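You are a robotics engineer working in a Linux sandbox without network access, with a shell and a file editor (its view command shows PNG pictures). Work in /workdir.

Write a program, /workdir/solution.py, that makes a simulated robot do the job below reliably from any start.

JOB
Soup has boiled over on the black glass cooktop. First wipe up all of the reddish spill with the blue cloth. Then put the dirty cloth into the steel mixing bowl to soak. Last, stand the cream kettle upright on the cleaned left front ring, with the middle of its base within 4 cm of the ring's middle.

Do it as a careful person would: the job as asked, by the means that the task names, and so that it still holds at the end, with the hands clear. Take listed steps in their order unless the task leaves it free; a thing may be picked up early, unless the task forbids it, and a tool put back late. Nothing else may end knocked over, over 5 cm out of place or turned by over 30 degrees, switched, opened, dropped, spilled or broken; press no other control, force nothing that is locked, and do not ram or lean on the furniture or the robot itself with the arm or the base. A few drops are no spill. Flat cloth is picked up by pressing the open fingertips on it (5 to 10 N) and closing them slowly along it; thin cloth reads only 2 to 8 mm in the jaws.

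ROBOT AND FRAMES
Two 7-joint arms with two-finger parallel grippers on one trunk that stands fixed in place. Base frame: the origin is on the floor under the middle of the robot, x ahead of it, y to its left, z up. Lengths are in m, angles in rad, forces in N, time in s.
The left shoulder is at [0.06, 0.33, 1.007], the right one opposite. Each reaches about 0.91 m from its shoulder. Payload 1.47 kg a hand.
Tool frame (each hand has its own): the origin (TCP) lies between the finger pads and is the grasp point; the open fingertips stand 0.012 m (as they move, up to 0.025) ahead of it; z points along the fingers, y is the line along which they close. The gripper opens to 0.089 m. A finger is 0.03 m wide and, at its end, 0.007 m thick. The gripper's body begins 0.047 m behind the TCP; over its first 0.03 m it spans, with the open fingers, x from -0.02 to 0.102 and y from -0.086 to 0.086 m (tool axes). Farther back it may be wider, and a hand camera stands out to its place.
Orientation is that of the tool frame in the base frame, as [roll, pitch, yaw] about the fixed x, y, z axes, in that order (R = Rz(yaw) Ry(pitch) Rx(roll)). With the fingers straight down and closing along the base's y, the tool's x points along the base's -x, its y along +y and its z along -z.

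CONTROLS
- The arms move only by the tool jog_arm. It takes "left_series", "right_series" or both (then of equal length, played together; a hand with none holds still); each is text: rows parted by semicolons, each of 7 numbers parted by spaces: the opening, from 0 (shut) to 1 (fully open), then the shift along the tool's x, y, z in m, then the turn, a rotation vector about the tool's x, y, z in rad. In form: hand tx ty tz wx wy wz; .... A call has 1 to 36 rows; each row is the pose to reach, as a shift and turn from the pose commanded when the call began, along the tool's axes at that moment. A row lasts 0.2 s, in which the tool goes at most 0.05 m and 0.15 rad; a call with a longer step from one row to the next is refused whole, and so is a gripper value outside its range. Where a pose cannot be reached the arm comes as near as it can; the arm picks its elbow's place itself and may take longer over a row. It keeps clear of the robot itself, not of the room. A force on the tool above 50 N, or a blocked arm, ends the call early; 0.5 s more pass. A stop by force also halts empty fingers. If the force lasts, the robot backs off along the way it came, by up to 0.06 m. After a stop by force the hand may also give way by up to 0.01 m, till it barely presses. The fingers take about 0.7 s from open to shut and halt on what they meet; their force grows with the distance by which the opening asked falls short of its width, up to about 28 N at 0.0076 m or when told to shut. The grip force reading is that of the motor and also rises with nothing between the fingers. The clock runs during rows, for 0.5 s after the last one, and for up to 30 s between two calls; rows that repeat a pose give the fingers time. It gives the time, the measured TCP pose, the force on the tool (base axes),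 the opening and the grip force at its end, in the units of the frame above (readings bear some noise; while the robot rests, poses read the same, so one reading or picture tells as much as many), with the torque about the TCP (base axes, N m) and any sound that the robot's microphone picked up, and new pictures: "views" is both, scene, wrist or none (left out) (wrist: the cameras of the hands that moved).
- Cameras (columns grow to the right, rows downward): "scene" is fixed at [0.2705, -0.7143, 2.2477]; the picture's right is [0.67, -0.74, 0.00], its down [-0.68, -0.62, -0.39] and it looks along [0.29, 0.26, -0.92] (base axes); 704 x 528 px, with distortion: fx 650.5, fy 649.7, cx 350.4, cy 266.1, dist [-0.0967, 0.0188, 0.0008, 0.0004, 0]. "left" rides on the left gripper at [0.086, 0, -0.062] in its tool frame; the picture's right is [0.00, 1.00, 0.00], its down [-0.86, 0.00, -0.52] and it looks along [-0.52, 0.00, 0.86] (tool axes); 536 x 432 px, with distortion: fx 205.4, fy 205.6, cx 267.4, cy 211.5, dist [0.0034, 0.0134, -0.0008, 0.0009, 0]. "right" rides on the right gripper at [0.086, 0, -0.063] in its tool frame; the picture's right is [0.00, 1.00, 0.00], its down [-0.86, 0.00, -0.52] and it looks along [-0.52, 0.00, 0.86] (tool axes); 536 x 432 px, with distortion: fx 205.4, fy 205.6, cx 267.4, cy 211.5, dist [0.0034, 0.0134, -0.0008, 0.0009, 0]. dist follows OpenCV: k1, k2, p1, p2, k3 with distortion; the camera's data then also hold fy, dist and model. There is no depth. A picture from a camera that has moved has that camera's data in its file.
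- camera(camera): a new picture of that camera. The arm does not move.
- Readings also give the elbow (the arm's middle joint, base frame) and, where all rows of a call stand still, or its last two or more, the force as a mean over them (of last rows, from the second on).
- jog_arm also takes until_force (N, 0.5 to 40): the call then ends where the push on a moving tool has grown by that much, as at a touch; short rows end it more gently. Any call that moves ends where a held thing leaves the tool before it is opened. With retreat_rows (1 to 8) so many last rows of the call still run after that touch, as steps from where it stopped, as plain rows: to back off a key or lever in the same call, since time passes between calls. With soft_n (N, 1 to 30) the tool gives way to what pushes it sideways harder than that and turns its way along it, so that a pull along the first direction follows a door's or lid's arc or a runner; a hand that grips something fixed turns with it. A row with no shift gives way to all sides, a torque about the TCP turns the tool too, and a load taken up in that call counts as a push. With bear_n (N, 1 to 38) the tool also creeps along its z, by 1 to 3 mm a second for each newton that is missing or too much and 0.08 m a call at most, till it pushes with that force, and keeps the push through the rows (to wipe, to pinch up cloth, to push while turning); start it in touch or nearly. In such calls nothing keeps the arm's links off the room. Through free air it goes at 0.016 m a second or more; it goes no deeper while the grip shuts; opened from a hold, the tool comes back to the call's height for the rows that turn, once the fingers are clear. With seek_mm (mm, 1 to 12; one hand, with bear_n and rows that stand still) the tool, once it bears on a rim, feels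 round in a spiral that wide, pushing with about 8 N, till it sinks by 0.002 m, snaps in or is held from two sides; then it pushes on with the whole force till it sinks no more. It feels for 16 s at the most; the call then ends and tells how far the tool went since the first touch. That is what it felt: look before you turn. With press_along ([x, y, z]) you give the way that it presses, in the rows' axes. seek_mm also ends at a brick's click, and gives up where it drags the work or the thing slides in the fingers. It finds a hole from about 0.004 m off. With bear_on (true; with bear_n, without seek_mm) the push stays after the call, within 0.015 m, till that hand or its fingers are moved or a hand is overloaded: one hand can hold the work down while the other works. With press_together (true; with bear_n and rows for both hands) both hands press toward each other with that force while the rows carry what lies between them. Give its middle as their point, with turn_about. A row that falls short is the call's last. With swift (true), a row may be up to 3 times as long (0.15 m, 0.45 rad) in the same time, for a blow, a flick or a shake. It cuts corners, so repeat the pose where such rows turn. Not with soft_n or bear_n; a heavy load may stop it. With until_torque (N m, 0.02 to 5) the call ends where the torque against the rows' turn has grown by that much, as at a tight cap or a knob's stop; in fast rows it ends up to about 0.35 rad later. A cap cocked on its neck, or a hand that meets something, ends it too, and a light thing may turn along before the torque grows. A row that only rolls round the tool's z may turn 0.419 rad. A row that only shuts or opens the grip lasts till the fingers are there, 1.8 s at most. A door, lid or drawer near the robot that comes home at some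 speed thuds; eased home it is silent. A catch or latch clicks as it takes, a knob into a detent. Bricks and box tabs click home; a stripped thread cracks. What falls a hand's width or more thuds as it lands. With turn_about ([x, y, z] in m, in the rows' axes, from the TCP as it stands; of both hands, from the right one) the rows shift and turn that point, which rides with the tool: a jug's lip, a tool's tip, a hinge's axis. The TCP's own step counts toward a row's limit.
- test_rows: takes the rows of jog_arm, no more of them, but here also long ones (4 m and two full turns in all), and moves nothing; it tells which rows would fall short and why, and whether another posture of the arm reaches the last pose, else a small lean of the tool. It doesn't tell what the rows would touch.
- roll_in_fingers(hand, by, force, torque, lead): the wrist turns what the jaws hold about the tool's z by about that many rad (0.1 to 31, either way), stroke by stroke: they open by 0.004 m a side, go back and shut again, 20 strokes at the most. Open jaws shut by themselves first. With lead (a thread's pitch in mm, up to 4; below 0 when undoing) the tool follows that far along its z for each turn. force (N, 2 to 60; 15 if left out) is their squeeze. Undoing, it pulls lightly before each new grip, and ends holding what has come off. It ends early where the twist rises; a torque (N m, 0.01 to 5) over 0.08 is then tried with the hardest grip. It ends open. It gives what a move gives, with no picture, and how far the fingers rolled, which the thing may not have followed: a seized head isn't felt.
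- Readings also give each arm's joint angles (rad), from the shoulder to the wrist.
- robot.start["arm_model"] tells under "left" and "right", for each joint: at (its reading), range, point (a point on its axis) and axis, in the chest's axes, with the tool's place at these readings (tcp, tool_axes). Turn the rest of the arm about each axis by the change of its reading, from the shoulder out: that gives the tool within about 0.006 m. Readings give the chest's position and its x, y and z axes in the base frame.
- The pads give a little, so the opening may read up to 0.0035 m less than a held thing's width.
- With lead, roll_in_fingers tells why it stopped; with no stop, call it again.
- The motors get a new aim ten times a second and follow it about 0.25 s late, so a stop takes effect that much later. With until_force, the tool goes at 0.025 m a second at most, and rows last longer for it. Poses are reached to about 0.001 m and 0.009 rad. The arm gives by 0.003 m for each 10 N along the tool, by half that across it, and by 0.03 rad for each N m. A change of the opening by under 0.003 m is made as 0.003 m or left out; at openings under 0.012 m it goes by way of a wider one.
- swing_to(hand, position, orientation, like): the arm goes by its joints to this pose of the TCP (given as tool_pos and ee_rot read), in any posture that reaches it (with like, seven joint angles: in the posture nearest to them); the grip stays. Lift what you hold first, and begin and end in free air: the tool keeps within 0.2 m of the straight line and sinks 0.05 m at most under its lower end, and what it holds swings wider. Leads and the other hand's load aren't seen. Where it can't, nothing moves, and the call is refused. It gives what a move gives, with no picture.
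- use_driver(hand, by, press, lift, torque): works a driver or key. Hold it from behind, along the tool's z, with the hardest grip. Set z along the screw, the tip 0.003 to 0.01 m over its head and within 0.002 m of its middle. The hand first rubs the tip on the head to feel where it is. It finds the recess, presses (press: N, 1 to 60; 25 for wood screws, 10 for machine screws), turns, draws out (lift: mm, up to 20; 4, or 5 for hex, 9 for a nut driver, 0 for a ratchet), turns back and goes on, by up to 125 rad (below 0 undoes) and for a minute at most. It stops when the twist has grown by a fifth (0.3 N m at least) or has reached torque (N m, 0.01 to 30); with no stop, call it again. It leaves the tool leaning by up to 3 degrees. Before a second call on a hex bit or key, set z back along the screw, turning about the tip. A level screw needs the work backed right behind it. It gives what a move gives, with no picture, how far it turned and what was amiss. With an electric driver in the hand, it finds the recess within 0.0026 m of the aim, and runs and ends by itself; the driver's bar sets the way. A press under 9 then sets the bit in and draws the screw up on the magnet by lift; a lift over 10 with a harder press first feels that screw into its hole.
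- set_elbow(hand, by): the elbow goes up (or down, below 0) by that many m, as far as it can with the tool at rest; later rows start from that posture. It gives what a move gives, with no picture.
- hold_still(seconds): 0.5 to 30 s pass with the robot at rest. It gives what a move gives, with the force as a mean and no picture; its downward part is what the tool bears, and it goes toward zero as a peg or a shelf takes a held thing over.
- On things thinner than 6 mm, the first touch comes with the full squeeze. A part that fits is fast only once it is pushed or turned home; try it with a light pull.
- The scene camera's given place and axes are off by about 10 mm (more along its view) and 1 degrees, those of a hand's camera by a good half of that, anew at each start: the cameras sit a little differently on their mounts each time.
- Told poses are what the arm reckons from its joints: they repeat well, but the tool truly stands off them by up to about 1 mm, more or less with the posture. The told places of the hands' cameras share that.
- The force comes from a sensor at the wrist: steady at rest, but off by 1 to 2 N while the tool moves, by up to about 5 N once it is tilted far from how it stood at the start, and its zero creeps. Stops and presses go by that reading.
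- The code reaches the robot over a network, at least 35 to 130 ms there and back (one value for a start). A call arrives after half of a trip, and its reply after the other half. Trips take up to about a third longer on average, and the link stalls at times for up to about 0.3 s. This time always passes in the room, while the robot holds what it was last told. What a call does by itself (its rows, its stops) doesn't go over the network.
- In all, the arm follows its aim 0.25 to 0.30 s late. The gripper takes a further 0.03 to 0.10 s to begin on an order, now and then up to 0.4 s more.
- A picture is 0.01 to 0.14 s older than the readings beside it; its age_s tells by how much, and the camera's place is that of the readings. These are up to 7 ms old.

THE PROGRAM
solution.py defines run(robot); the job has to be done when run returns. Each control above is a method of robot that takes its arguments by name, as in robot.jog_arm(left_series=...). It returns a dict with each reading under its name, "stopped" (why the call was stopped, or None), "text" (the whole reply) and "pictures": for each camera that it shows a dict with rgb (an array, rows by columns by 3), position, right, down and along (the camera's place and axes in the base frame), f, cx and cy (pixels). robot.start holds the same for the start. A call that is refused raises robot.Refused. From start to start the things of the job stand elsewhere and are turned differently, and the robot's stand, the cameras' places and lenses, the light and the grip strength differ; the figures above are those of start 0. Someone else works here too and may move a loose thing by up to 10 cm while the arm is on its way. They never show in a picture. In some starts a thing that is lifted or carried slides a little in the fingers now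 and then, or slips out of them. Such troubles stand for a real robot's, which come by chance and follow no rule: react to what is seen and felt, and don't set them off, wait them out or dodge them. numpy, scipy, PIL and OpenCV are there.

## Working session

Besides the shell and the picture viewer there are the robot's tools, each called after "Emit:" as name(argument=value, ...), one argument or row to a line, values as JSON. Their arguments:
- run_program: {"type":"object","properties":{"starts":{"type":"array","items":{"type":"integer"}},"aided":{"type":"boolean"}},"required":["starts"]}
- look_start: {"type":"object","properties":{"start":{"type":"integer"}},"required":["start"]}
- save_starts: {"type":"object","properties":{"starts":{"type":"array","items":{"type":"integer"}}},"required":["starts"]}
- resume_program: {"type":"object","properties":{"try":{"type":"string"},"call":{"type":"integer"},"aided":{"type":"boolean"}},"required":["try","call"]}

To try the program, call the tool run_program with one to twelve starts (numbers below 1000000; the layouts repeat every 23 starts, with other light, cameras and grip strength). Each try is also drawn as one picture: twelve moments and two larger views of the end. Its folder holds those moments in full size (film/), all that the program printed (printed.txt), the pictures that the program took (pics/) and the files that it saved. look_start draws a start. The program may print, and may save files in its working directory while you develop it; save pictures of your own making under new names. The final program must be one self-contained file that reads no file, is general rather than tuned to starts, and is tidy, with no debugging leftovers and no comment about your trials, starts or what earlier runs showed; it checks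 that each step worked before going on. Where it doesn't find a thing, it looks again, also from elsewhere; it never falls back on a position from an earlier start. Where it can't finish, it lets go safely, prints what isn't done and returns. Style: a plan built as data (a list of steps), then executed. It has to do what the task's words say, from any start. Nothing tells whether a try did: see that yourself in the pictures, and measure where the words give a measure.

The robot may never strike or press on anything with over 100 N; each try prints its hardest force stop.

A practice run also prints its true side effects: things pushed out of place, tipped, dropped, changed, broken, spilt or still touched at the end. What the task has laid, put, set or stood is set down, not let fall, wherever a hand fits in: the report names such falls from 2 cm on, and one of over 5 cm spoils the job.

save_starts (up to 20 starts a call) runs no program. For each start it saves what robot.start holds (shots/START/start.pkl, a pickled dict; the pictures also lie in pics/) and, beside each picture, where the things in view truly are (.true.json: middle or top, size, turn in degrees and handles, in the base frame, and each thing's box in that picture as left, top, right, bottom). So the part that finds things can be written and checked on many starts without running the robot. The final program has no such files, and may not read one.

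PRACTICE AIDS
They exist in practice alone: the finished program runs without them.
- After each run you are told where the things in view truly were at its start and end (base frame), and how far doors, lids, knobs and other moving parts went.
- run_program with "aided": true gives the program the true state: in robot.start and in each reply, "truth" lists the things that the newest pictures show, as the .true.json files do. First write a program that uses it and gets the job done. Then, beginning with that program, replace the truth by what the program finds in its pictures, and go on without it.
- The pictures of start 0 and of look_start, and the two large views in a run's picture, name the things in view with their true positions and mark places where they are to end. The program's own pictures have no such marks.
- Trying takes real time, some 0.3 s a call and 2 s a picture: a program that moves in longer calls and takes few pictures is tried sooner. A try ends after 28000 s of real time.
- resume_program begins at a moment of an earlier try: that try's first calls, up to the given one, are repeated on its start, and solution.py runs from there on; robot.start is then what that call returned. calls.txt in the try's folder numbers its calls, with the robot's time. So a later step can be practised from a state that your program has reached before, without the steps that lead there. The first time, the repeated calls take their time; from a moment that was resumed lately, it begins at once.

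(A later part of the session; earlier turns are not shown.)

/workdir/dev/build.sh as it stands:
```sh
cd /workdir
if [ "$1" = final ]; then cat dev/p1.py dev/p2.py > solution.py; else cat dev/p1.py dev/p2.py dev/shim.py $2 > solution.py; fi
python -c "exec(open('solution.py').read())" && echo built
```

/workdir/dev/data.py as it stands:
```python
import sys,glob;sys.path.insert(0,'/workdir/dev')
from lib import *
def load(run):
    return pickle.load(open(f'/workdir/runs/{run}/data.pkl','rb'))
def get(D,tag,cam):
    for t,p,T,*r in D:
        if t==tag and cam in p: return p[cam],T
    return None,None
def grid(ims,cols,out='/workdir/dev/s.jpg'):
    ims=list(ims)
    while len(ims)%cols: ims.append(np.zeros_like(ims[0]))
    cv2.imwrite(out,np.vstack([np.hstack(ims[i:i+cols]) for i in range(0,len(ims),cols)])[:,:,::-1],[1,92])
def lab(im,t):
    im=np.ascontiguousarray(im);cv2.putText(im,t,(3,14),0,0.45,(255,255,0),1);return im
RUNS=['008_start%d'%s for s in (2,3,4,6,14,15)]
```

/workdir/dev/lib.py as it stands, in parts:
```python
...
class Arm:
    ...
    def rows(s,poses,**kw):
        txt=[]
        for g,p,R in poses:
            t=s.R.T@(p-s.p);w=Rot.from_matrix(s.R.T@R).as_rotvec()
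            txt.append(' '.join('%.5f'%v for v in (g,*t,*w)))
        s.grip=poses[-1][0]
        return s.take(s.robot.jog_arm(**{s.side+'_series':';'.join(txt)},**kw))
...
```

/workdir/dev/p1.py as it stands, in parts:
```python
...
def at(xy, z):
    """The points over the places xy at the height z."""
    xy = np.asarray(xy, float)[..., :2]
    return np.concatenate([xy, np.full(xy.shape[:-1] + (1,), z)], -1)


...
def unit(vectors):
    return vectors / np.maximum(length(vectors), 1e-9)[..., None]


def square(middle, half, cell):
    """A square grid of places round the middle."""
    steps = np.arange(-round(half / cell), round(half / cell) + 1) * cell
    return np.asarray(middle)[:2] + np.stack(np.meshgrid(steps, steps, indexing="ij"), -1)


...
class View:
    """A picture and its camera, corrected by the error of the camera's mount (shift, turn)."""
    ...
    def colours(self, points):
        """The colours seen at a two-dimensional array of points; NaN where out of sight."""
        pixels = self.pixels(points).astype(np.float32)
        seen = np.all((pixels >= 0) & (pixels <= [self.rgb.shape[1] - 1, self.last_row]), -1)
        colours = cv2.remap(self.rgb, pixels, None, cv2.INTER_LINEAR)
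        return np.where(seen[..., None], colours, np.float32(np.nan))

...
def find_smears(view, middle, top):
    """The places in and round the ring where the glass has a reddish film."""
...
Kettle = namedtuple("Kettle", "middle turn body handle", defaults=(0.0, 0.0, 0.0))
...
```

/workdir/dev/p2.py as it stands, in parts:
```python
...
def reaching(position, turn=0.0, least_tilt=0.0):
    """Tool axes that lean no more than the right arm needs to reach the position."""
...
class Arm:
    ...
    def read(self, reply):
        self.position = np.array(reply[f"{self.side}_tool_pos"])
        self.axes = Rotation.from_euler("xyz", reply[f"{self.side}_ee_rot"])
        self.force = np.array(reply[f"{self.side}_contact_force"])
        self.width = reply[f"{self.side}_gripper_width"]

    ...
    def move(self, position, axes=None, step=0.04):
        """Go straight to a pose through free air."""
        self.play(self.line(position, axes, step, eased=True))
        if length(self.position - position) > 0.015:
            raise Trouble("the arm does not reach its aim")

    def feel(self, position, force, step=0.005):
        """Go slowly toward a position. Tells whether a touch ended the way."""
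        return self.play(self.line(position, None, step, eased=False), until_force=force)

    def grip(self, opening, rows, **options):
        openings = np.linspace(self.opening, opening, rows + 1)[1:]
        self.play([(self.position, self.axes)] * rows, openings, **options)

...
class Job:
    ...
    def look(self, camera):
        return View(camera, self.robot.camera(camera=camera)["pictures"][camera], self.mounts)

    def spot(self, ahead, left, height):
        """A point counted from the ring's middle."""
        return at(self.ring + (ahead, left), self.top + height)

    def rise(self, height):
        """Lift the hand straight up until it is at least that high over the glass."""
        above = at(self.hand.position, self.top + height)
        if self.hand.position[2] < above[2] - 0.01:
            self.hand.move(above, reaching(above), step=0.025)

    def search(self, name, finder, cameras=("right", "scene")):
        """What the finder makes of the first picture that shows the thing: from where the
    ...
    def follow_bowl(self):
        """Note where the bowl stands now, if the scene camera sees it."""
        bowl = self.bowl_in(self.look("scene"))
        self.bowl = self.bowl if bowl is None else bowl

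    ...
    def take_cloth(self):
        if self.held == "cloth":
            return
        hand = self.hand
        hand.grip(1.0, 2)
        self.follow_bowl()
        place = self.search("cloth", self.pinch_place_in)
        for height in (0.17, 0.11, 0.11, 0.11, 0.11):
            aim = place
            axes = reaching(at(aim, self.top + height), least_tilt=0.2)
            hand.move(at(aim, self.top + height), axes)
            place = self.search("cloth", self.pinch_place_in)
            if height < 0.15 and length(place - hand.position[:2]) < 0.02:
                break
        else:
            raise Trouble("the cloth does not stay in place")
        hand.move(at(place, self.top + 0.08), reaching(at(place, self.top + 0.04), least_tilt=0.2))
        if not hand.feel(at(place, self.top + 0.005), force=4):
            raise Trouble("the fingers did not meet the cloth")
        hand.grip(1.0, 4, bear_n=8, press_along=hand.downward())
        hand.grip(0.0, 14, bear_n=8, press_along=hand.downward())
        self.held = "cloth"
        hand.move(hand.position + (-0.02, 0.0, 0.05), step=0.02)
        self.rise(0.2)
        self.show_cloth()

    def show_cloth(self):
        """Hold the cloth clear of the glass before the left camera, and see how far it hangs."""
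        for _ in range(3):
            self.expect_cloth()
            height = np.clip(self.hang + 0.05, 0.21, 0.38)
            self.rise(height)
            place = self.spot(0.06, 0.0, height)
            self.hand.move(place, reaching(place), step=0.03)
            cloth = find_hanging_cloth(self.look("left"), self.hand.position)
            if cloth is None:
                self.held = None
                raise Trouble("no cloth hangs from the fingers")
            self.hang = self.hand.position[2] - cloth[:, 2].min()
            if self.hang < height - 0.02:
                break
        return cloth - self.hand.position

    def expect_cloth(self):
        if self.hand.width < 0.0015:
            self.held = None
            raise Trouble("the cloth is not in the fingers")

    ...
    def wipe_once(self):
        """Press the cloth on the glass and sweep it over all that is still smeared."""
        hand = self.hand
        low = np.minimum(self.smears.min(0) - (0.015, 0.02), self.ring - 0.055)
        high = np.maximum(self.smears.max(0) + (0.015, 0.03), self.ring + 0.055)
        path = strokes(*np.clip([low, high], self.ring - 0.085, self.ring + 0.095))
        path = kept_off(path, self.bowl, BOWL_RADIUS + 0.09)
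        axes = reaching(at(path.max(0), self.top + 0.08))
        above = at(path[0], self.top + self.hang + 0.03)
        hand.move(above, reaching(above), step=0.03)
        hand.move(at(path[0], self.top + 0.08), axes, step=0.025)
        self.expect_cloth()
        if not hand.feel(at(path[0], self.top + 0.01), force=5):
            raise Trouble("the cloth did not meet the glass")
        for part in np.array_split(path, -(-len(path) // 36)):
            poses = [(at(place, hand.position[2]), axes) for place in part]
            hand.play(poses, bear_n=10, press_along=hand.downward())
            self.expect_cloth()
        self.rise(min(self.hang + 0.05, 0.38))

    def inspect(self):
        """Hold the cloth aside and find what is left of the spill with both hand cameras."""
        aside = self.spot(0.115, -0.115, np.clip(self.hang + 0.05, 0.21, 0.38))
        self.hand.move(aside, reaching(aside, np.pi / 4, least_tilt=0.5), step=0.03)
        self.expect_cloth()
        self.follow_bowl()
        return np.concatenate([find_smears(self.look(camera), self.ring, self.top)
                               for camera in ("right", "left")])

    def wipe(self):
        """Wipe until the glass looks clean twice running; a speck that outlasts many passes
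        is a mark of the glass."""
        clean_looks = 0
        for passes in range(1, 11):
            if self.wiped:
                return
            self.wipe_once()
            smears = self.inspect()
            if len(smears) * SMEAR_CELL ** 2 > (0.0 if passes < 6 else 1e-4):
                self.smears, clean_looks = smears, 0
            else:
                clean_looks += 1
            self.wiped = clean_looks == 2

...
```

Emit:
run_program(
  starts=[110,106,116,117,118,119,120,121],
)

```text
start 110: the program ran to its end; ended at 212 s after 95 calls; force stops 0; side effects: none; picture: runs/014_start110/film.png
truly, at the start (base frame, m): blue microfiber cloth middle [0.802, -0.119, 0.921], its own corners [[0.737, -0.293, 0.918], [0.75, -0.292, 0.925], [0.706, 0.027, 0.924], [0.704, 0.028, 0.918]], 52% lying open; steel mixing bowl middle [0.559, -0.523, 0.965], turned -109.0 degrees; stovetop kettle middle [0.81, -0.458, 1.05], turned -90.0 degrees; left front ring top [0.586, -0.111, 0.915], turned -90.0 degrees
truly, at the end (base frame, m): blue microfiber cloth middle [0.556, -0.51, 0.954], its own corners [[0.495, -0.556, 0.948], [0.539, -0.563, 0.925], [0.491, -0.489, 0.952], [0.483, -0.51, 0.952]], 15% lying open; steel mixing bowl middle [0.559, -0.523, 0.965], turned -109.0 degrees; stovetop kettle middle [0.585, -0.131, 1.05], turned -90.0 degrees; left front ring top [0.586, -0.111, 0.915], turned -90.0 degrees; kettle lid middle [0.585, -0.114, 1.062], turned -90.0 degrees; kettle whistle cap middle [0.586, -0.237, 1.045], turned to -0.0 degrees (shut 0.0, open 70.0); power boost button middle [0.974, 0.06, 1.082], slid to -0.0 (shut 0.0, open 0.003); left front knob middle [0.978, 0.031, 1.127], turned to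 0.0 degrees (shut 0.0, open 300.0); cooktop spray bottle middle [0.924, 0.396, 1.022], turned -84.0 degrees; left rear knob middle [0.977, -0.044, 1.127], turned to 0.0 degrees (shut 0.0, open 300.0)
truly, parts that move: power boost button slides from 0 (shut) to 3 (open) mm: -0 at the start, -0 to -0 on the way, -0 at the end; left front knob turns from 0 (shut) to 300 (open) degrees: 0 at the start, 0 to 0 on the way, 0 at the end; cooktop spray trigger turns from 0 (shut) to 24 (open) degrees: -0 at the start, -0 to -0 on the way, -0 at the end; left rear knob turns from 0 (shut) to 300 (open) degrees: 0 at the start, 0 to 0 on the way, 0 at the end; oven heat knob turns from 0 (shut) to 300 (open) degrees: 0 at the start, 0 to 0 on the way, 0 at the end; panel lock key slides from 0 (shut) to 2 (open) mm: -0 at the start, -0 to -0 on the way, -0 at the end; clear key slides from 0 (shut) to 2 (open) mm: -0 at the start, -0 to -0 on the way, -0 at the end; bake key slides from 0 (shut) to 2 (open) mm: -0 at the start, -0 to -0 on the way, -0 at the end
The job is done.

start 106: the program ran to its end; ended at 205 s after 99 calls; force stops 0; side effects: none; picture: runs/014_start106/film.png
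truly, at the start (base frame, m): blue microfiber cloth middle [0.752, -0.069, 0.921], its own corners [[0.687, -0.243, 0.918], [0.7, -0.242, 0.925], [0.656, 0.077, 0.924], [0.654, 0.078, 0.918]], 52% lying open; steel mixing bowl middle [0.481, -0.342, 0.965], turned -173.0 degrees; stovetop kettle middle [0.76, -0.408, 1.05], turned -90.0 degrees; left front ring top [0.536, -0.061, 0.915], turned -90.0 degrees
truly, at the end (base frame, m): blue microfiber cloth middle [0.473, -0.333, 0.955], its own corners [[0.437, -0.401, 0.95], [0.434, -0.391, 0.955], [0.393, -0.338, 0.972], [0.404, -0.316, 0.957]], 15% lying open; steel mixing bowl middle [0.481, -0.342, 0.965], turned -173.0 degrees; stovetop kettle middle [0.539, -0.08, 1.05], turned -86.0 degrees; left front ring top [0.536, -0.061, 0.915], turned -90.0 degrees; kettle lid middle [0.537, -0.062, 1.062], turned -86.0 degrees; kettle whistle cap middle [0.547, -0.185, 1.045], turned to -0.0 degrees (shut 0.0, open 70.0); power boost button middle [0.924, 0.11, 1.082], slid to -0.0 (shut 0.0, open 0.003); left front knob middle [0.928, 0.081, 1.127], turned to 0.0 degrees (shut 0.0, open 300.0); white scrub sponge middle [0.582, 0.55, 0.914]
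truly, parts that move: power boost button slides from 0 (shut) to 3 (open) mm: -0 at the start, -0 to -0 on the way, -0 at the end; left front knob turns from 0 (shut) to 300 (open) degrees: 0 at the start, 0 to 0 on the way, 0 at the end; oven heat knob turns from 0 (shut) to 300 (open) degrees: 0 at the start, 0 to 0 on the way, 0 at the end; left rear knob turns from 0 (shut) to 300 (open) degrees: 0 at the start, 0 to 0 on the way, 0 at the end; panel lock key slides from 0 (shut) to 2 (open) mm: -0 at the start, -0 to -0 on the way, -0 at the end; clear key slides from 0 (shut) to 2 (open) mm: -0 at the start, -0 to -0 on the way, -0 at the end; bake key slides from 0 (shut) to 2 (open) mm: -0 at the start, -0 to -0 on the way, -0 at the end; oven light key slides from 0 (shut) to 2 (open) mm: -0 at the start, -0 to -0 on the way, -0 at the end
The job is done.

start 116: the program ran to its end; ended at 210 s after 99 calls; force stops 0; side effects: none; picture: runs/014_start116/film.png
truly, at the start (base frame, m): blue microfiber cloth middle [0.752, -0.119, 0.921], its own corners [[0.687, -0.293, 0.918], [0.7, -0.292, 0.925], [0.656, 0.027, 0.924], [0.654, 0.028, 0.918]], 52% lying open; steel mixing bowl middle [0.506, -0.444, 0.965], turned 84.0 degrees; stovetop kettle middle [0.76, -0.458, 1.05], turned -90.0 degrees; left front ring top [0.536, -0.111, 0.915], turned -90.0 degrees; kettle lid middle [0.76, -0.44, 1.062], turned -90.0 degrees; kettle whistle cap middle [0.76, -0.563, 1.045], turned to -0.0 degrees (shut 0.0, open 70.0)
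truly, at the end (base frame, m): blue microfiber cloth middle [0.509, -0.437, 0.954], its own corners [[0.437, -0.455, 0.947], [0.445, -0.481, 0.948], [0.427, -0.422, 0.958], [0.446, -0.421, 0.94]], 15% lying open; steel mixing bowl middle [0.506, -0.444, 0.965], turned 84.0 degrees; stovetop kettle middle [0.538, -0.132, 1.05], turned -89.0 degrees; left front ring top [0.536, -0.111, 0.915], turned -90.0 degrees; kettle lid middle [0.537, -0.114, 1.062], turned -89.0 degrees; kettle whistle cap middle [0.54, -0.237, 1.045], turned to -0.0 degrees (shut 0.0, open 70.0); power boost button middle [0.924, 0.06, 1.082], slid to -0.0 (shut 0.0, open 0.003); left front knob middle [0.928, 0.031, 1.127], turned to 0.0 degrees (shut 0.0, open 300.0); white scrub sponge middle [0.582, 0.5, 0.914]; left rear knob middle [0.927, -0.044, 1.127], turned to 0.0 degrees (shut 0.0, open 300.0)
truly, parts that move: kettle whistle cap turns from 0 (shut) to 70 (open) degrees: -0 at the start, -0 to -0 on the way, -0 at the end; power boost button slides from 0 (shut) to 3 (open) mm: -0 at the start, -0 to -0 on the way, -0 at the end; left front knob turns from 0 (shut) to 300 (open) degrees: 0 at the start, 0 to 0 on the way, 0 at the end; left rear knob turns from 0 (shut) to 300 (open) degrees: 0 at the start, 0 to 0 on the way, 0 at the end; oven heat knob turns from 0 (shut) to 300 (open) degrees: 0 at the start, 0 to 0 on the way, 0 at the end; panel lock key slides from 0 (shut) to 2 (open) mm: -0 at the start, -0 to -0 on the way, -0 at the end; clear key slides from 0 (shut) to 2 (open) mm: -0 at the start, -0 to -0 on the way, -0 at the end; bake key slides from 0 (shut) to 2 (open) mm: -0 at the start, -0 to -0 on the way, -0 at the end
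The job is done.

start 117: the program ran to its end; ended at 209 s after 98 calls; force stops 0; side effects: none; picture: runs/014_start117/film.png
truly, at the start (base frame, m): blue microfiber cloth middle [0.752, -0.119, 0.921], its own corners [[0.687, -0.293, 0.918], [0.7, -0.292, 0.925], [0.656, 0.027, 0.924], [0.654, 0.028, 0.918]], 52% lying open; steel mixing bowl middle [0.458, -0.536, 0.965], turned 92.0 degrees; stovetop kettle middle [0.76, -0.458, 1.05], turned -90.0 degrees; left front ring top [0.536, -0.111, 0.915], turned -90.0 degrees
truly, at the end (base frame, m): blue microfiber cloth middle [0.457, -0.529, 0.954], its own corners [[0.394, -0.539, 0.94], [0.398, -0.59, 0.958], [0.385, -0.499, 0.957], [0.4, -0.51, 0.939]], 15% lying open; steel mixing bowl middle [0.458, -0.536, 0.965], turned 92.0 degrees; stovetop kettle middle [0.538, -0.131, 1.05], turned -89.0 degrees; left front ring top [0.536, -0.111, 0.915], turned -90.0 degrees; kettle lid middle [0.537, -0.113, 1.062], turned -89.0 degrees; kettle whistle cap middle [0.539, -0.236, 1.045], turned to -0.0 degrees (shut 0.0, open 70.0); power boost button middle [0.924, 0.06, 1.082], slid to -0.0 (shut 0.0, open 0.003); left front knob middle [0.928, 0.031, 1.127], turned to 0.0 degrees (shut 0.0, open 300.0); cooktop spray trigger middle [0.87, 0.437, 1.111], turned to -0.0 degrees (shut 0.0, open 24.0); cooktop spray bottle middle [0.874, 0.396, 1.022], turned -84.0 degrees
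truly, parts that move: power boost button slides from 0 (shut) to 3 (open) mm: -0 at the start, -0 to -0 on the way, -0 at the end; left front knob turns from 0 (shut) to 300 (open) degrees: 0 at the start, 0 to 0 on the way, 0 at the end; cooktop spray trigger turns from 0 (shut) to 24 (open) degrees: -0 at the start, -0 to -0 on the way, -0 at the end; oven heat knob turns from 0 (shut) to 300 (open) degrees: 0 at the start, 0 to 0 on the way, 0 at the end; left rear knob turns from 0 (shut) to 300 (open) degrees: 0 at the start, 0 to 0 on the way, 0 at the end; panel lock key slides from 0 (shut) to 2 (open) mm: -0 at the start, -0 to -0 on the way, -0 at the end; clear key slides from 0 (shut) to 2 (open) mm: -0 at the start, -0 to -0 on the way, -0 at the end; bake key slides from 0 (shut) to 2 (open) mm: -0 at the start, -0 to -0 on the way, -0 at the end
The job is done.

start 118: the program ran to its end; ended at 208 s after 98 calls; force stops 0; side effects: none; picture: runs/014_start118/film.png
truly, at the start (base frame, m): blue microfiber cloth middle [0.802, -0.119, 0.921], its own corners [[0.737, -0.293, 0.918], [0.75, -0.292, 0.925], [0.706, 0.027, 0.924], [0.704, 0.028, 0.918]], 52% lying open; steel mixing bowl middle [0.514, -0.471, 0.965], turned -92.0 degrees; stovetop kettle middle [0.81, -0.458, 1.05], turned -90.0 degrees; left front ring top [0.586, -0.111, 0.915], turned -90.0 degrees
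truly, at the end (base frame, m): blue microfiber cloth middle [0.505, -0.459, 0.955], its own corners [[0.46, -0.527, 0.954], [0.474, -0.527, 0.945], [0.438, -0.446, 0.966], [0.441, -0.465, 0.952]], 15% lying open; steel mixing bowl middle [0.514, -0.471, 0.965], turned -92.0 degrees; stovetop kettle middle [0.59, -0.13, 1.05], turned -84.0 degrees; left front ring top [0.586, -0.111, 0.915], turned -90.0 degrees; kettle lid middle [0.588, -0.113, 1.062], turned -84.0 degrees; kettle whistle cap middle [0.601, -0.235, 1.045], turned to -0.0 degrees (shut 0.0, open 70.0); power boost button middle [0.974, 0.06, 1.082], slid to -0.0 (shut 0.0, open 0.003); left front knob middle [0.978, 0.031, 1.127], turned to 0.0 degrees (shut 0.0, open 300.0); white scrub sponge middle [0.632, 0.5, 0.914]; left rear knob middle [0.977, -0.044, 1.127], turned to 0.0 degrees (shut 0.0, open 300.0)
truly, parts that move: power boost button slides from 0 (shut) to 3 (open) mm: -0 at the start, -0 to -0 on the way, -0 at the end; left front knob turns from 0 (shut) to 300 (open) degrees: 0 at the start, 0 to 0 on the way, 0 at the end; left rear knob turns from 0 (shut) to 300 (open) degrees: 0 at the start, 0 to 0 on the way, 0 at the end; oven heat knob turns from 0 (shut) to 300 (open) degrees: 0 at the start, 0 to 0 on the way, 0 at the end; panel lock key slides from 0 (shut) to 2 (open) mm: -0 at the start, -0 to -0 on the way, -0 at the end; clear key slides from 0 (shut) to 2 (open) mm: -0 at the start, -0 to -0 on the way, -0 at the end; bake key slides from 0 (shut) to 2 (open) mm: -0 at the start, -0 to -0 on the way, -0 at the end; oven light key slides from 0 (shut) to 2 (open) mm: -0 at the start, -0 to -0 on the way, -0 at the end
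The job is done.

start 119: the program ran to its end; ended at 217 s after 99 calls; force stops 0; side effects: none; picture: runs/014_start119/film.png
truly, at the start (base frame, m): blue microfiber cloth middle [0.752, -0.169, 0.921], its own corners [[0.687, -0.343, 0.918], [0.7, -0.342, 0.925], [0.656, -0.023, 0.924], [0.654, -0.022, 0.918]], 52% lying open; steel mixing bowl middle [0.452, -0.426, 0.965], turned -176.0 degrees; stovetop kettle middle [0.76, -0.508, 1.05], turned -90.0 degrees; left front ring top [0.536, -0.161, 0.915], turned -90.0 degrees
truly, at the end (base frame, m): blue microfiber cloth middle [0.455, -0.418, 0.954], its own corners [[0.385, -0.464, 0.953], [0.393, -0.459, 0.95], [0.374, -0.4, 0.959], [0.381, -0.425, 0.947]], 14% lying open; steel mixing bowl middle [0.452, -0.426, 0.965], turned -176.0 degrees; stovetop kettle middle [0.537, -0.184, 1.05], turned -87.0 degrees; left front ring top [0.536, -0.161, 0.915], turned -90.0 degrees; kettle lid middle [0.536, -0.166, 1.062], turned -87.0 degrees; kettle whistle cap middle [0.542, -0.289, 1.045], turned to -0.0 degrees (shut 0.0, open 70.0); power boost button middle [0.924, 0.01, 1.082], slid to -0.0 (shut 0.0, open 0.003); left front knob middle [0.928, -0.019, 1.127], turned to 0.0 degrees (shut 0.0, open 300.0); left rear knob middle [0.927, -0.094, 1.127], turned to 0.0 degrees (shut 0.0, open 300.0)
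truly, parts that move: power boost button slides from 0 (shut) to 3 (open) mm: -0 at the start, -0 to -0 on the way, -0 at the end; left front knob turns from 0 (shut) to 300 (open) degrees: 0 at the start, 0 to 0 on the way, 0 at the end; left rear knob turns from 0 (shut) to 300 (open) degrees: 0 at the start, 0 to 0 on the way, 0 at the end; cooktop spray trigger turns from 0 (shut) to 24 (open) degrees: -0 at the start, -0 to -0 on the way, -0 at the end; oven heat knob turns from 0 (shut) to 300 (open) degrees: 0 at the start, 0 to 0 on the way, 0 at the end; panel lock key slides from 0 (shut) to 2 (open) mm: -0 at the start, -0 to -0 on the way, -0 at the end; clear key slides from 0 (shut) to 2 (open) mm: -0 at the start, -0 to -0 on the way, -0 at the end; bake key slides from 0 (shut) to 2 (open) mm: -0 at the start, -0 to -0 on the way, -0 at the end
The job is done.

start 120: the program ran to its end; ended at 210 s after 98 calls; force stops 0; side effects: none; picture: runs/014_start120/film.png
truly, at the start (base frame, m): blue microfiber cloth middle [0.752, -0.169, 0.921], its own corners [[0.687, -0.343, 0.918], [0.7, -0.342, 0.925], [0.656, -0.023, 0.924], [0.654, -0.022, 0.918]], 52% lying open; steel mixing bowl middle [0.482, -0.491, 0.965], turned 3.0 degrees; stovetop kettle middle [0.76, -0.508, 1.05], turned -90.0 degrees; left front ring top [0.536, -0.161, 0.915], turned -90.0 degrees
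truly, at the end (base frame, m): blue microfiber cloth middle [0.486, -0.483, 0.954], its own corners [[0.422, -0.509, 0.938], [0.429, -0.531, 0.942], [0.404, -0.486, 0.955], [0.415, -0.485, 0.943]], 15% lying open; steel mixing bowl middle [0.482, -0.491, 0.965], turned 3.0 degrees; stovetop kettle middle [0.538, -0.179, 1.05], turned -90.0 degrees; left front ring top [0.536, -0.161, 0.915], turned -90.0 degrees; kettle lid middle [0.538, -0.161, 1.062], turned -90.0 degrees; kettle whistle cap middle [0.537, -0.284, 1.045], turned to -0.0 degrees (shut 0.0, open 70.0); power boost button middle [0.924, 0.01, 1.082], slid to -0.0 (shut 0.0, open 0.003); left front knob middle [0.928, -0.019, 1.127], turned to 0.0 degrees (shut 0.0, open 300.0); white scrub sponge middle [0.582, 0.45, 0.914]; cooktop spray trigger middle [0.87, 0.387, 1.111], turned to -0.0 degrees (shut 0.0, open 24.0); cooktop spray bottle middle [0.874, 0.346, 1.022], turned -84.0 degrees
truly, parts that move: power boost button slides from 0 (shut) to 3 (open) mm: -0 at the start, -0 to -0 on the way, -0 at the end; left front knob turns from 0 (shut) to 300 (open) degrees: 0 at the start, 0 to 0 on the way, 0 at the end; oven heat knob turns from 0 (shut) to 300 (open) degrees: 0 at the start, 0 to 0 on the way, 0 at the end; left rear knob turns from 0 (shut) to 300 (open) degrees: 0 at the start, 0 to 0 on the way, 0 at the end; panel lock key slides from 0 (shut) to 2 (open) mm: -0 at the start, -0 to -0 on the way, -0 at the end; clear key slides from 0 (shut) to 2 (open) mm: -0 at the start, -0 to -0 on the way, -0 at the end; bake key slides from 0 (shut) to 2 (open) mm: -0 at the start, -0 to -0 on the way, -0 at the end; oven light key slides from 0 (shut) to 2 (open) mm: -0 at the start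, -0 to -0 on the way, -0 at the end
The job is done.

start 121: the program ran to its end; ended at 205 s after 98 calls; force stops 0; side effects: none; picture: runs/014_start121/film.png
truly, at the start (base frame, m): blue microfiber cloth middle [0.802, -0.119, 0.921], its own corners [[0.737, -0.293, 0.918], [0.75, -0.292, 0.925], [0.706, 0.027, 0.924], [0.704, 0.028, 0.918]], 52% lying open; steel mixing bowl middle [0.544, -0.517, 0.965], turned -82.0 degrees; stovetop kettle middle [0.81, -0.458, 1.05], turned -90.0 degrees; left front ring top [0.586, -0.111, 0.915], turned -90.0 degrees
truly, at the end (base frame, m): blue microfiber cloth middle [0.539, -0.519, 0.956], its own corners [[0.485, -0.581, 0.978], [0.539, -0.581, 0.94], [0.486, -0.464, 0.955], [0.479, -0.482, 0.95]], 15% lying open; steel mixing bowl middle [0.544, -0.517, 0.965], turned -82.0 degrees; stovetop kettle middle [0.586, -0.132, 1.05], turned -90.0 degrees; left front ring top [0.586, -0.111, 0.915], turned -90.0 degrees; kettle lid middle [0.586, -0.114, 1.062], turned -90.0 degrees; kettle whistle cap middle [0.586, -0.237, 1.045], turned to -0.0 degrees (shut 0.0, open 70.0); power boost button middle [0.974, 0.06, 1.082], slid to -0.0 (shut 0.0, open 0.003); left front knob middle [0.978, 0.031, 1.127], turned to 0.0 degrees (shut 0.0, open 300.0); cooktop spray bottle middle [0.924, 0.396, 1.022], turned -84.0 degrees; white scrub sponge middle [0.632, 0.5, 0.914]; left rear knob middle [0.977, -0.044, 1.127], turned to 0.0 degrees (shut 0.0, open 300.0)
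truly, parts that move: power boost button slides from 0 (shut) to 3 (open) mm: -0 at the start, -0 to -0 on the way, -0 at the end; left front knob turns from 0 (shut) to 300 (open) degrees: 0 at the start, 0 to 0 on the way, 0 at the end; cooktop spray trigger turns from 0 (shut) to 24 (open) degrees: -0 at the start, -0 to -0 on the way, -0 at the end; left rear knob turns from 0 (shut) to 300 (open) degrees: 0 at the start, 0 to 0 on the way, 0 at the end; oven heat knob turns from 0 (shut) to 300 (open) degrees: 0 at the start, 0 to 0 on the way, 0 at the end; panel lock key slides from 0 (shut) to 2 (open) mm: -0 at the start, -0 to -0 on the way, -0 at the end; bake key slides from 0 (shut) to 2 (open) mm: -0 at the start, -0 to -0 on the way, -0 at the end; clear key slides from 0 (shut) to 2 (open) mm: -0 at the start, -0 to -0 on the way, -0 at the end
The job is done.
```

```bash
cd /workdir; cat > dev/clean.py <<'E'
import sys,glob;sys.path.insert(0,'dev')
from data import *
exec(open('dev/p1.py').read())
ims=[];rows=[[],[],[]]
for d in sys.argv[1:]:
    P,mounts,ring,top=pickle.load(open(d+'/pics.pkl','rb'))
    def last(who,cam): return [p for w,c,p,T in P if who in w and c==cam][-1]
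    for r,(who,cam) in zip(rows,(('inspect','right'),('inspect','left'),('cloth_soaks','right'))):
        v=View(cam,last(who,cam),mounts);g=square(ring,0.19,0.0017)[::-1,::-1]
        r.append(lab(np.clip(np.nan_to_num(v.colours(at(g,top)))*3.5,0,255).astype(np.uint8),d.split('start')[-1]+' '+cam))
grid(sum(rows,[]),len(rows[0]))
E
python dev/clean.py runs/014_start*; for f in runs/014*/log.txt; do echo -n "$(basename $(dirname $f)) "; grep find_smears $f | sed 's/ *find_smears (\?//;s/,.*//;s/ 0.0s//' | cut -c1-5 | tr '\n' ' '; grep fit_kettle $f | sed 's/.*array(\[\(.*\)\]))/[\1]/' | tr -d ' \n'; grep -c TRUTH $f; done
```

```text
014_start106 84.04 46.84 0 0 0 0 [-0.08,0.569,0.991][-0.08,0.254,0.984][-0.08,0.152,0.978][0.05,0.756,0.982]0
014_start110 80.96 13.24 0 0 0 0 [0.,0.555,0.995][0.,0.269,0.986][0.,0.134,0.982][0.,0.704,0.996]0
014_start116 70.32 0 0 0 0 0 [-0.03,0.542,0.99][-0.03,0.259,0.991][-0.03,0.152,0.983][0.08,0.729,0.982]0
014_start117 90.84 4.24 0 0 0 0 [-0.02,0.563,0.993][-0.02,0.276,0.987][-0.02,0.163,0.998][0.,0.718,0.997]0
014_start118 97.04 27.48 0 0 0 0 [-0.1,0.571,0.963][-0.1,0.281,0.984][-0.1,0.178,0.996][0.1,0.798,0.929]0
014_start119 84.12 45.48 0 0 0 0 [-0.05,0.542,0.991][-0.05,0.279,0.927][-0.05,0.16,0.88][0.05,0.689,0.996]0
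014_start120 106.5 34.6 0 0 0 0 [0.,0.54,0.995][0.,0.278,0.997][0.,0.159,0.998][0.03,0.707,0.974]0
014_start121 79.96 2.44 0 0 0 0 [0.,0.535,0.996][0.,0.303,0.954][0.,0.168,0.947][0.,0.673,0.995]0
```

View /workdir/dev/s.jpg

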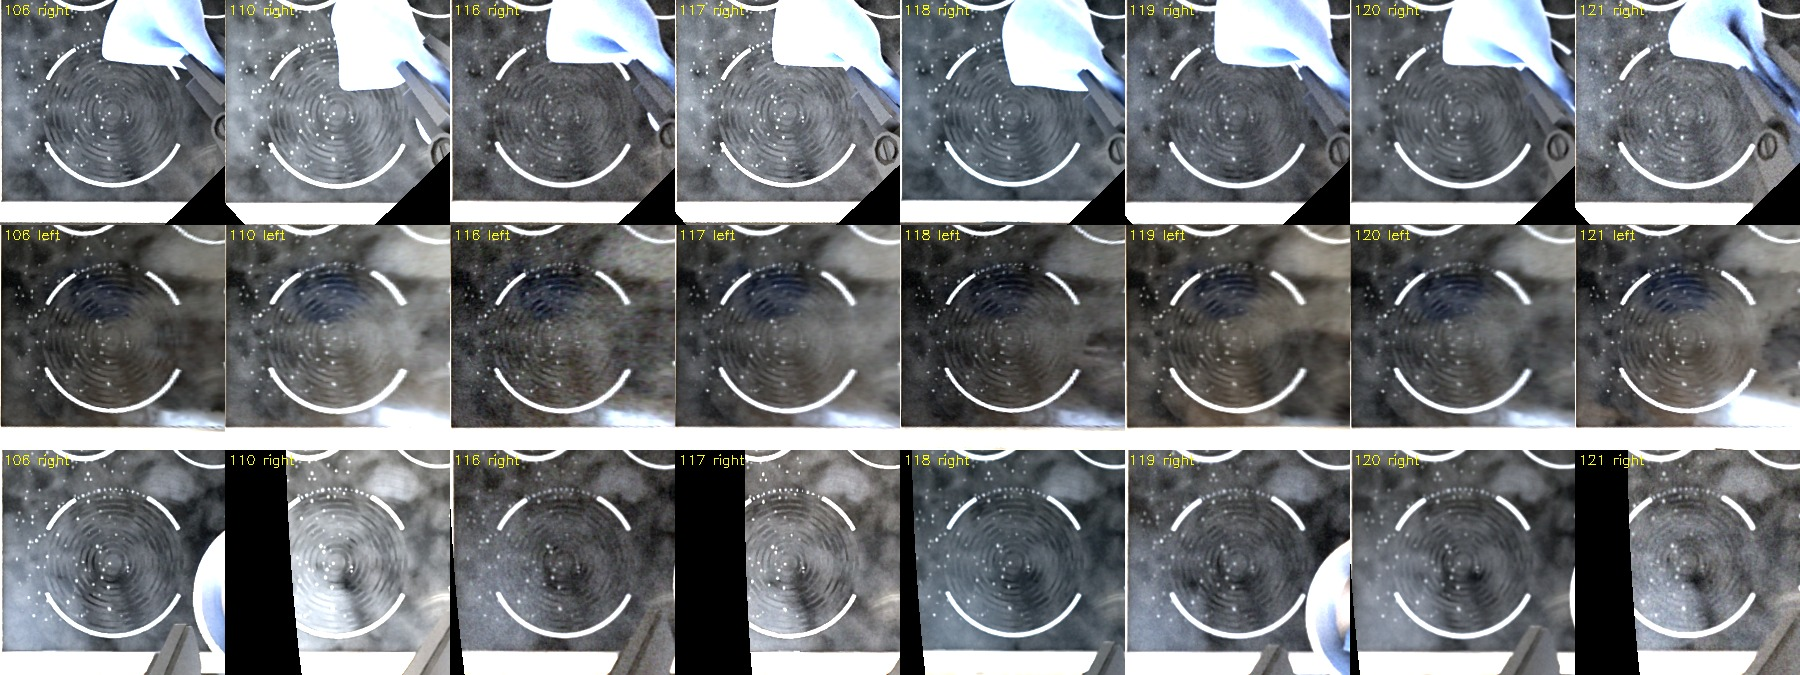

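```bash
cd /workdir; python - <<'E'
s=open('/workdir/dev/p2.py').read()
def rep(a,b):
    global s
    assert s.count(a)==1,(a,s.count(a)); s=s.replace(a,b)
a=s.index('    def inspect(self):');b=s.index('    def wipe(self):')
s=s[:a]+'''    def inspect(self):
        """What is left of the spill, seen from two places since the cloth hides a part from each."""
        smears = []
        for ahead, left, turn in ((-0.05, -0.06, 0.0), (0.115, -0.115, np.pi / 4)):
            place = self.spot(ahead, left, self.carrying_height())
            self.hand.move(place, reaching(place, turn, least_tilt=0.5), step=0.03)
            self.expect_cloth()
            smears.append(find_smears(self.look("right"), self.ring, self.top))
        return np.concatenate(smears)

'''+s[b:]
rep('''        hand = self.hand
        low = np.minimum''','''        hand = self.hand
        self.follow_bowl()
        low = np.minimum''')
rep("self.rise(min(self.hang + 0.05, 0.38))","self.rise(self.carrying_height())")
rep("height = np.clip(self.hang + 0.05, 0.21, 0.38)","height = self.carrying_height()")
rep('''    def expect_cloth(self):''','''    def carrying_height(self):
        return float(np.clip(self.hang + 0.04, 0.23, 0.38))

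    def expect_cloth(self):''')
open('/workdir/dev/p2.py','w').write(s)
E
cat > dev/inject.py <<'E'


# ---- fault injection for practice
import os as _os, re as _re
def _fault():
    for i in range(1000):
        try: _os.mkdir('/tmp/faultslot_%s_%d' % (BATCH, i)); return FAULTS[i % len(FAULTS)]
        except FileExistsError: pass
_F = {}
def _drop(job):
    h = job.hand; h.grip(0.6, 4); h.grip(0.6, 3); h.grip(0.0, 6); print('DROPPED at ' + str(h.position))
def _once(name):
    if _F['f'] == name and not _F.get('done'):
        _F['done'] = True; return True
def _wrap(name, before=None, after=None):
    f = getattr(Job, name)
    def g(self, *a, **k):
        if before: before(self)
        r = f(self, *a, **k)
        if after: r = after(self, r)
        return r
    g.__name__ = name; setattr(Job, name, g)
def _a_inspect(job, r):
    if _once('aside'): _drop(job)
    return r
def _b_wipe(job):
    if _once('spill'): _drop(job)
def _a_show(job, r):
    if job.wiped:
        for name, d in (('rim', 0.11), ('rim_in', 0.08), ('rim_out', 0.14), ('inbowl', 0.0)):
            if _once(name):
                p = job.spot(0, 0, 0.32); job.hand.move(p, reaching(p)); p = at(job.bowl + d * unit(job.ring - job.bowl), job.top + 0.32); job.hand.move(p, reaching(p)); _drop(job)
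    return r
def _a_pinch(job, r):
    if r is not None and not job.hang:
        if _F['f'] == 'offy': r = r + (0, 0.085)
        if _F['f'] == 'offx': r = r + (-0.06, -0.03)
    return r
def _b_sight(job):
    for name, d in (('kx', (0.09, 0.03)), ('ky', (0.0, -0.1)), ('kz', (-0.07, 0.07))):
        if _once(name): job.kettle = Kettle(job.kettle.middle + d)
def _a_holds(job, r):
    h = job.hand
    if job.held == 'kettle' and h.position[1] > job.kettle.middle[1] + 0.05 and _once('kdrop'):
        z = h.position[2]; h.feel(at(h.position, z - 0.03), force=8); h.grip(0.8, 6); h.move(h.position - (0.04, 0, 0)); h.grip(0, 6); h.move(at(h.position, z)); return False
    return r
_wrap('inspect', after=_a_inspect); _wrap('wipe_once', before=_b_wipe); _wrap('show_cloth', after=_a_show)
_wrap('pinch_place_in', after=_a_pinch); _wrap('sight_kettle', before=_b_sight); _wrap('holds_kettle', after=_a_holds)
_run2 = run
def run(robot):
    import builtins
    try: k = int(_re.search(r'start(\d+)', _os.getcwd()).group(1)); _F['f'] = FAULTS[k % len(FAULTS)]
    except Exception: _F['f'] = FAULTS[int(np.asarray(robot.start['pictures']['scene']['rgb'], np.int64).sum()) % len(FAULTS)]
    builtins.print('FAULT', _F['f'], _os.getcwd()); _run2(robot)
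E
cp dev/inject.py dev/inj.py; echo "FAULTS = ['aside','spill','rim','offy','kdrop','ky']" >> dev/inj.py; sh dev/build.sh dev dev/inj.py
```

```text
built
```

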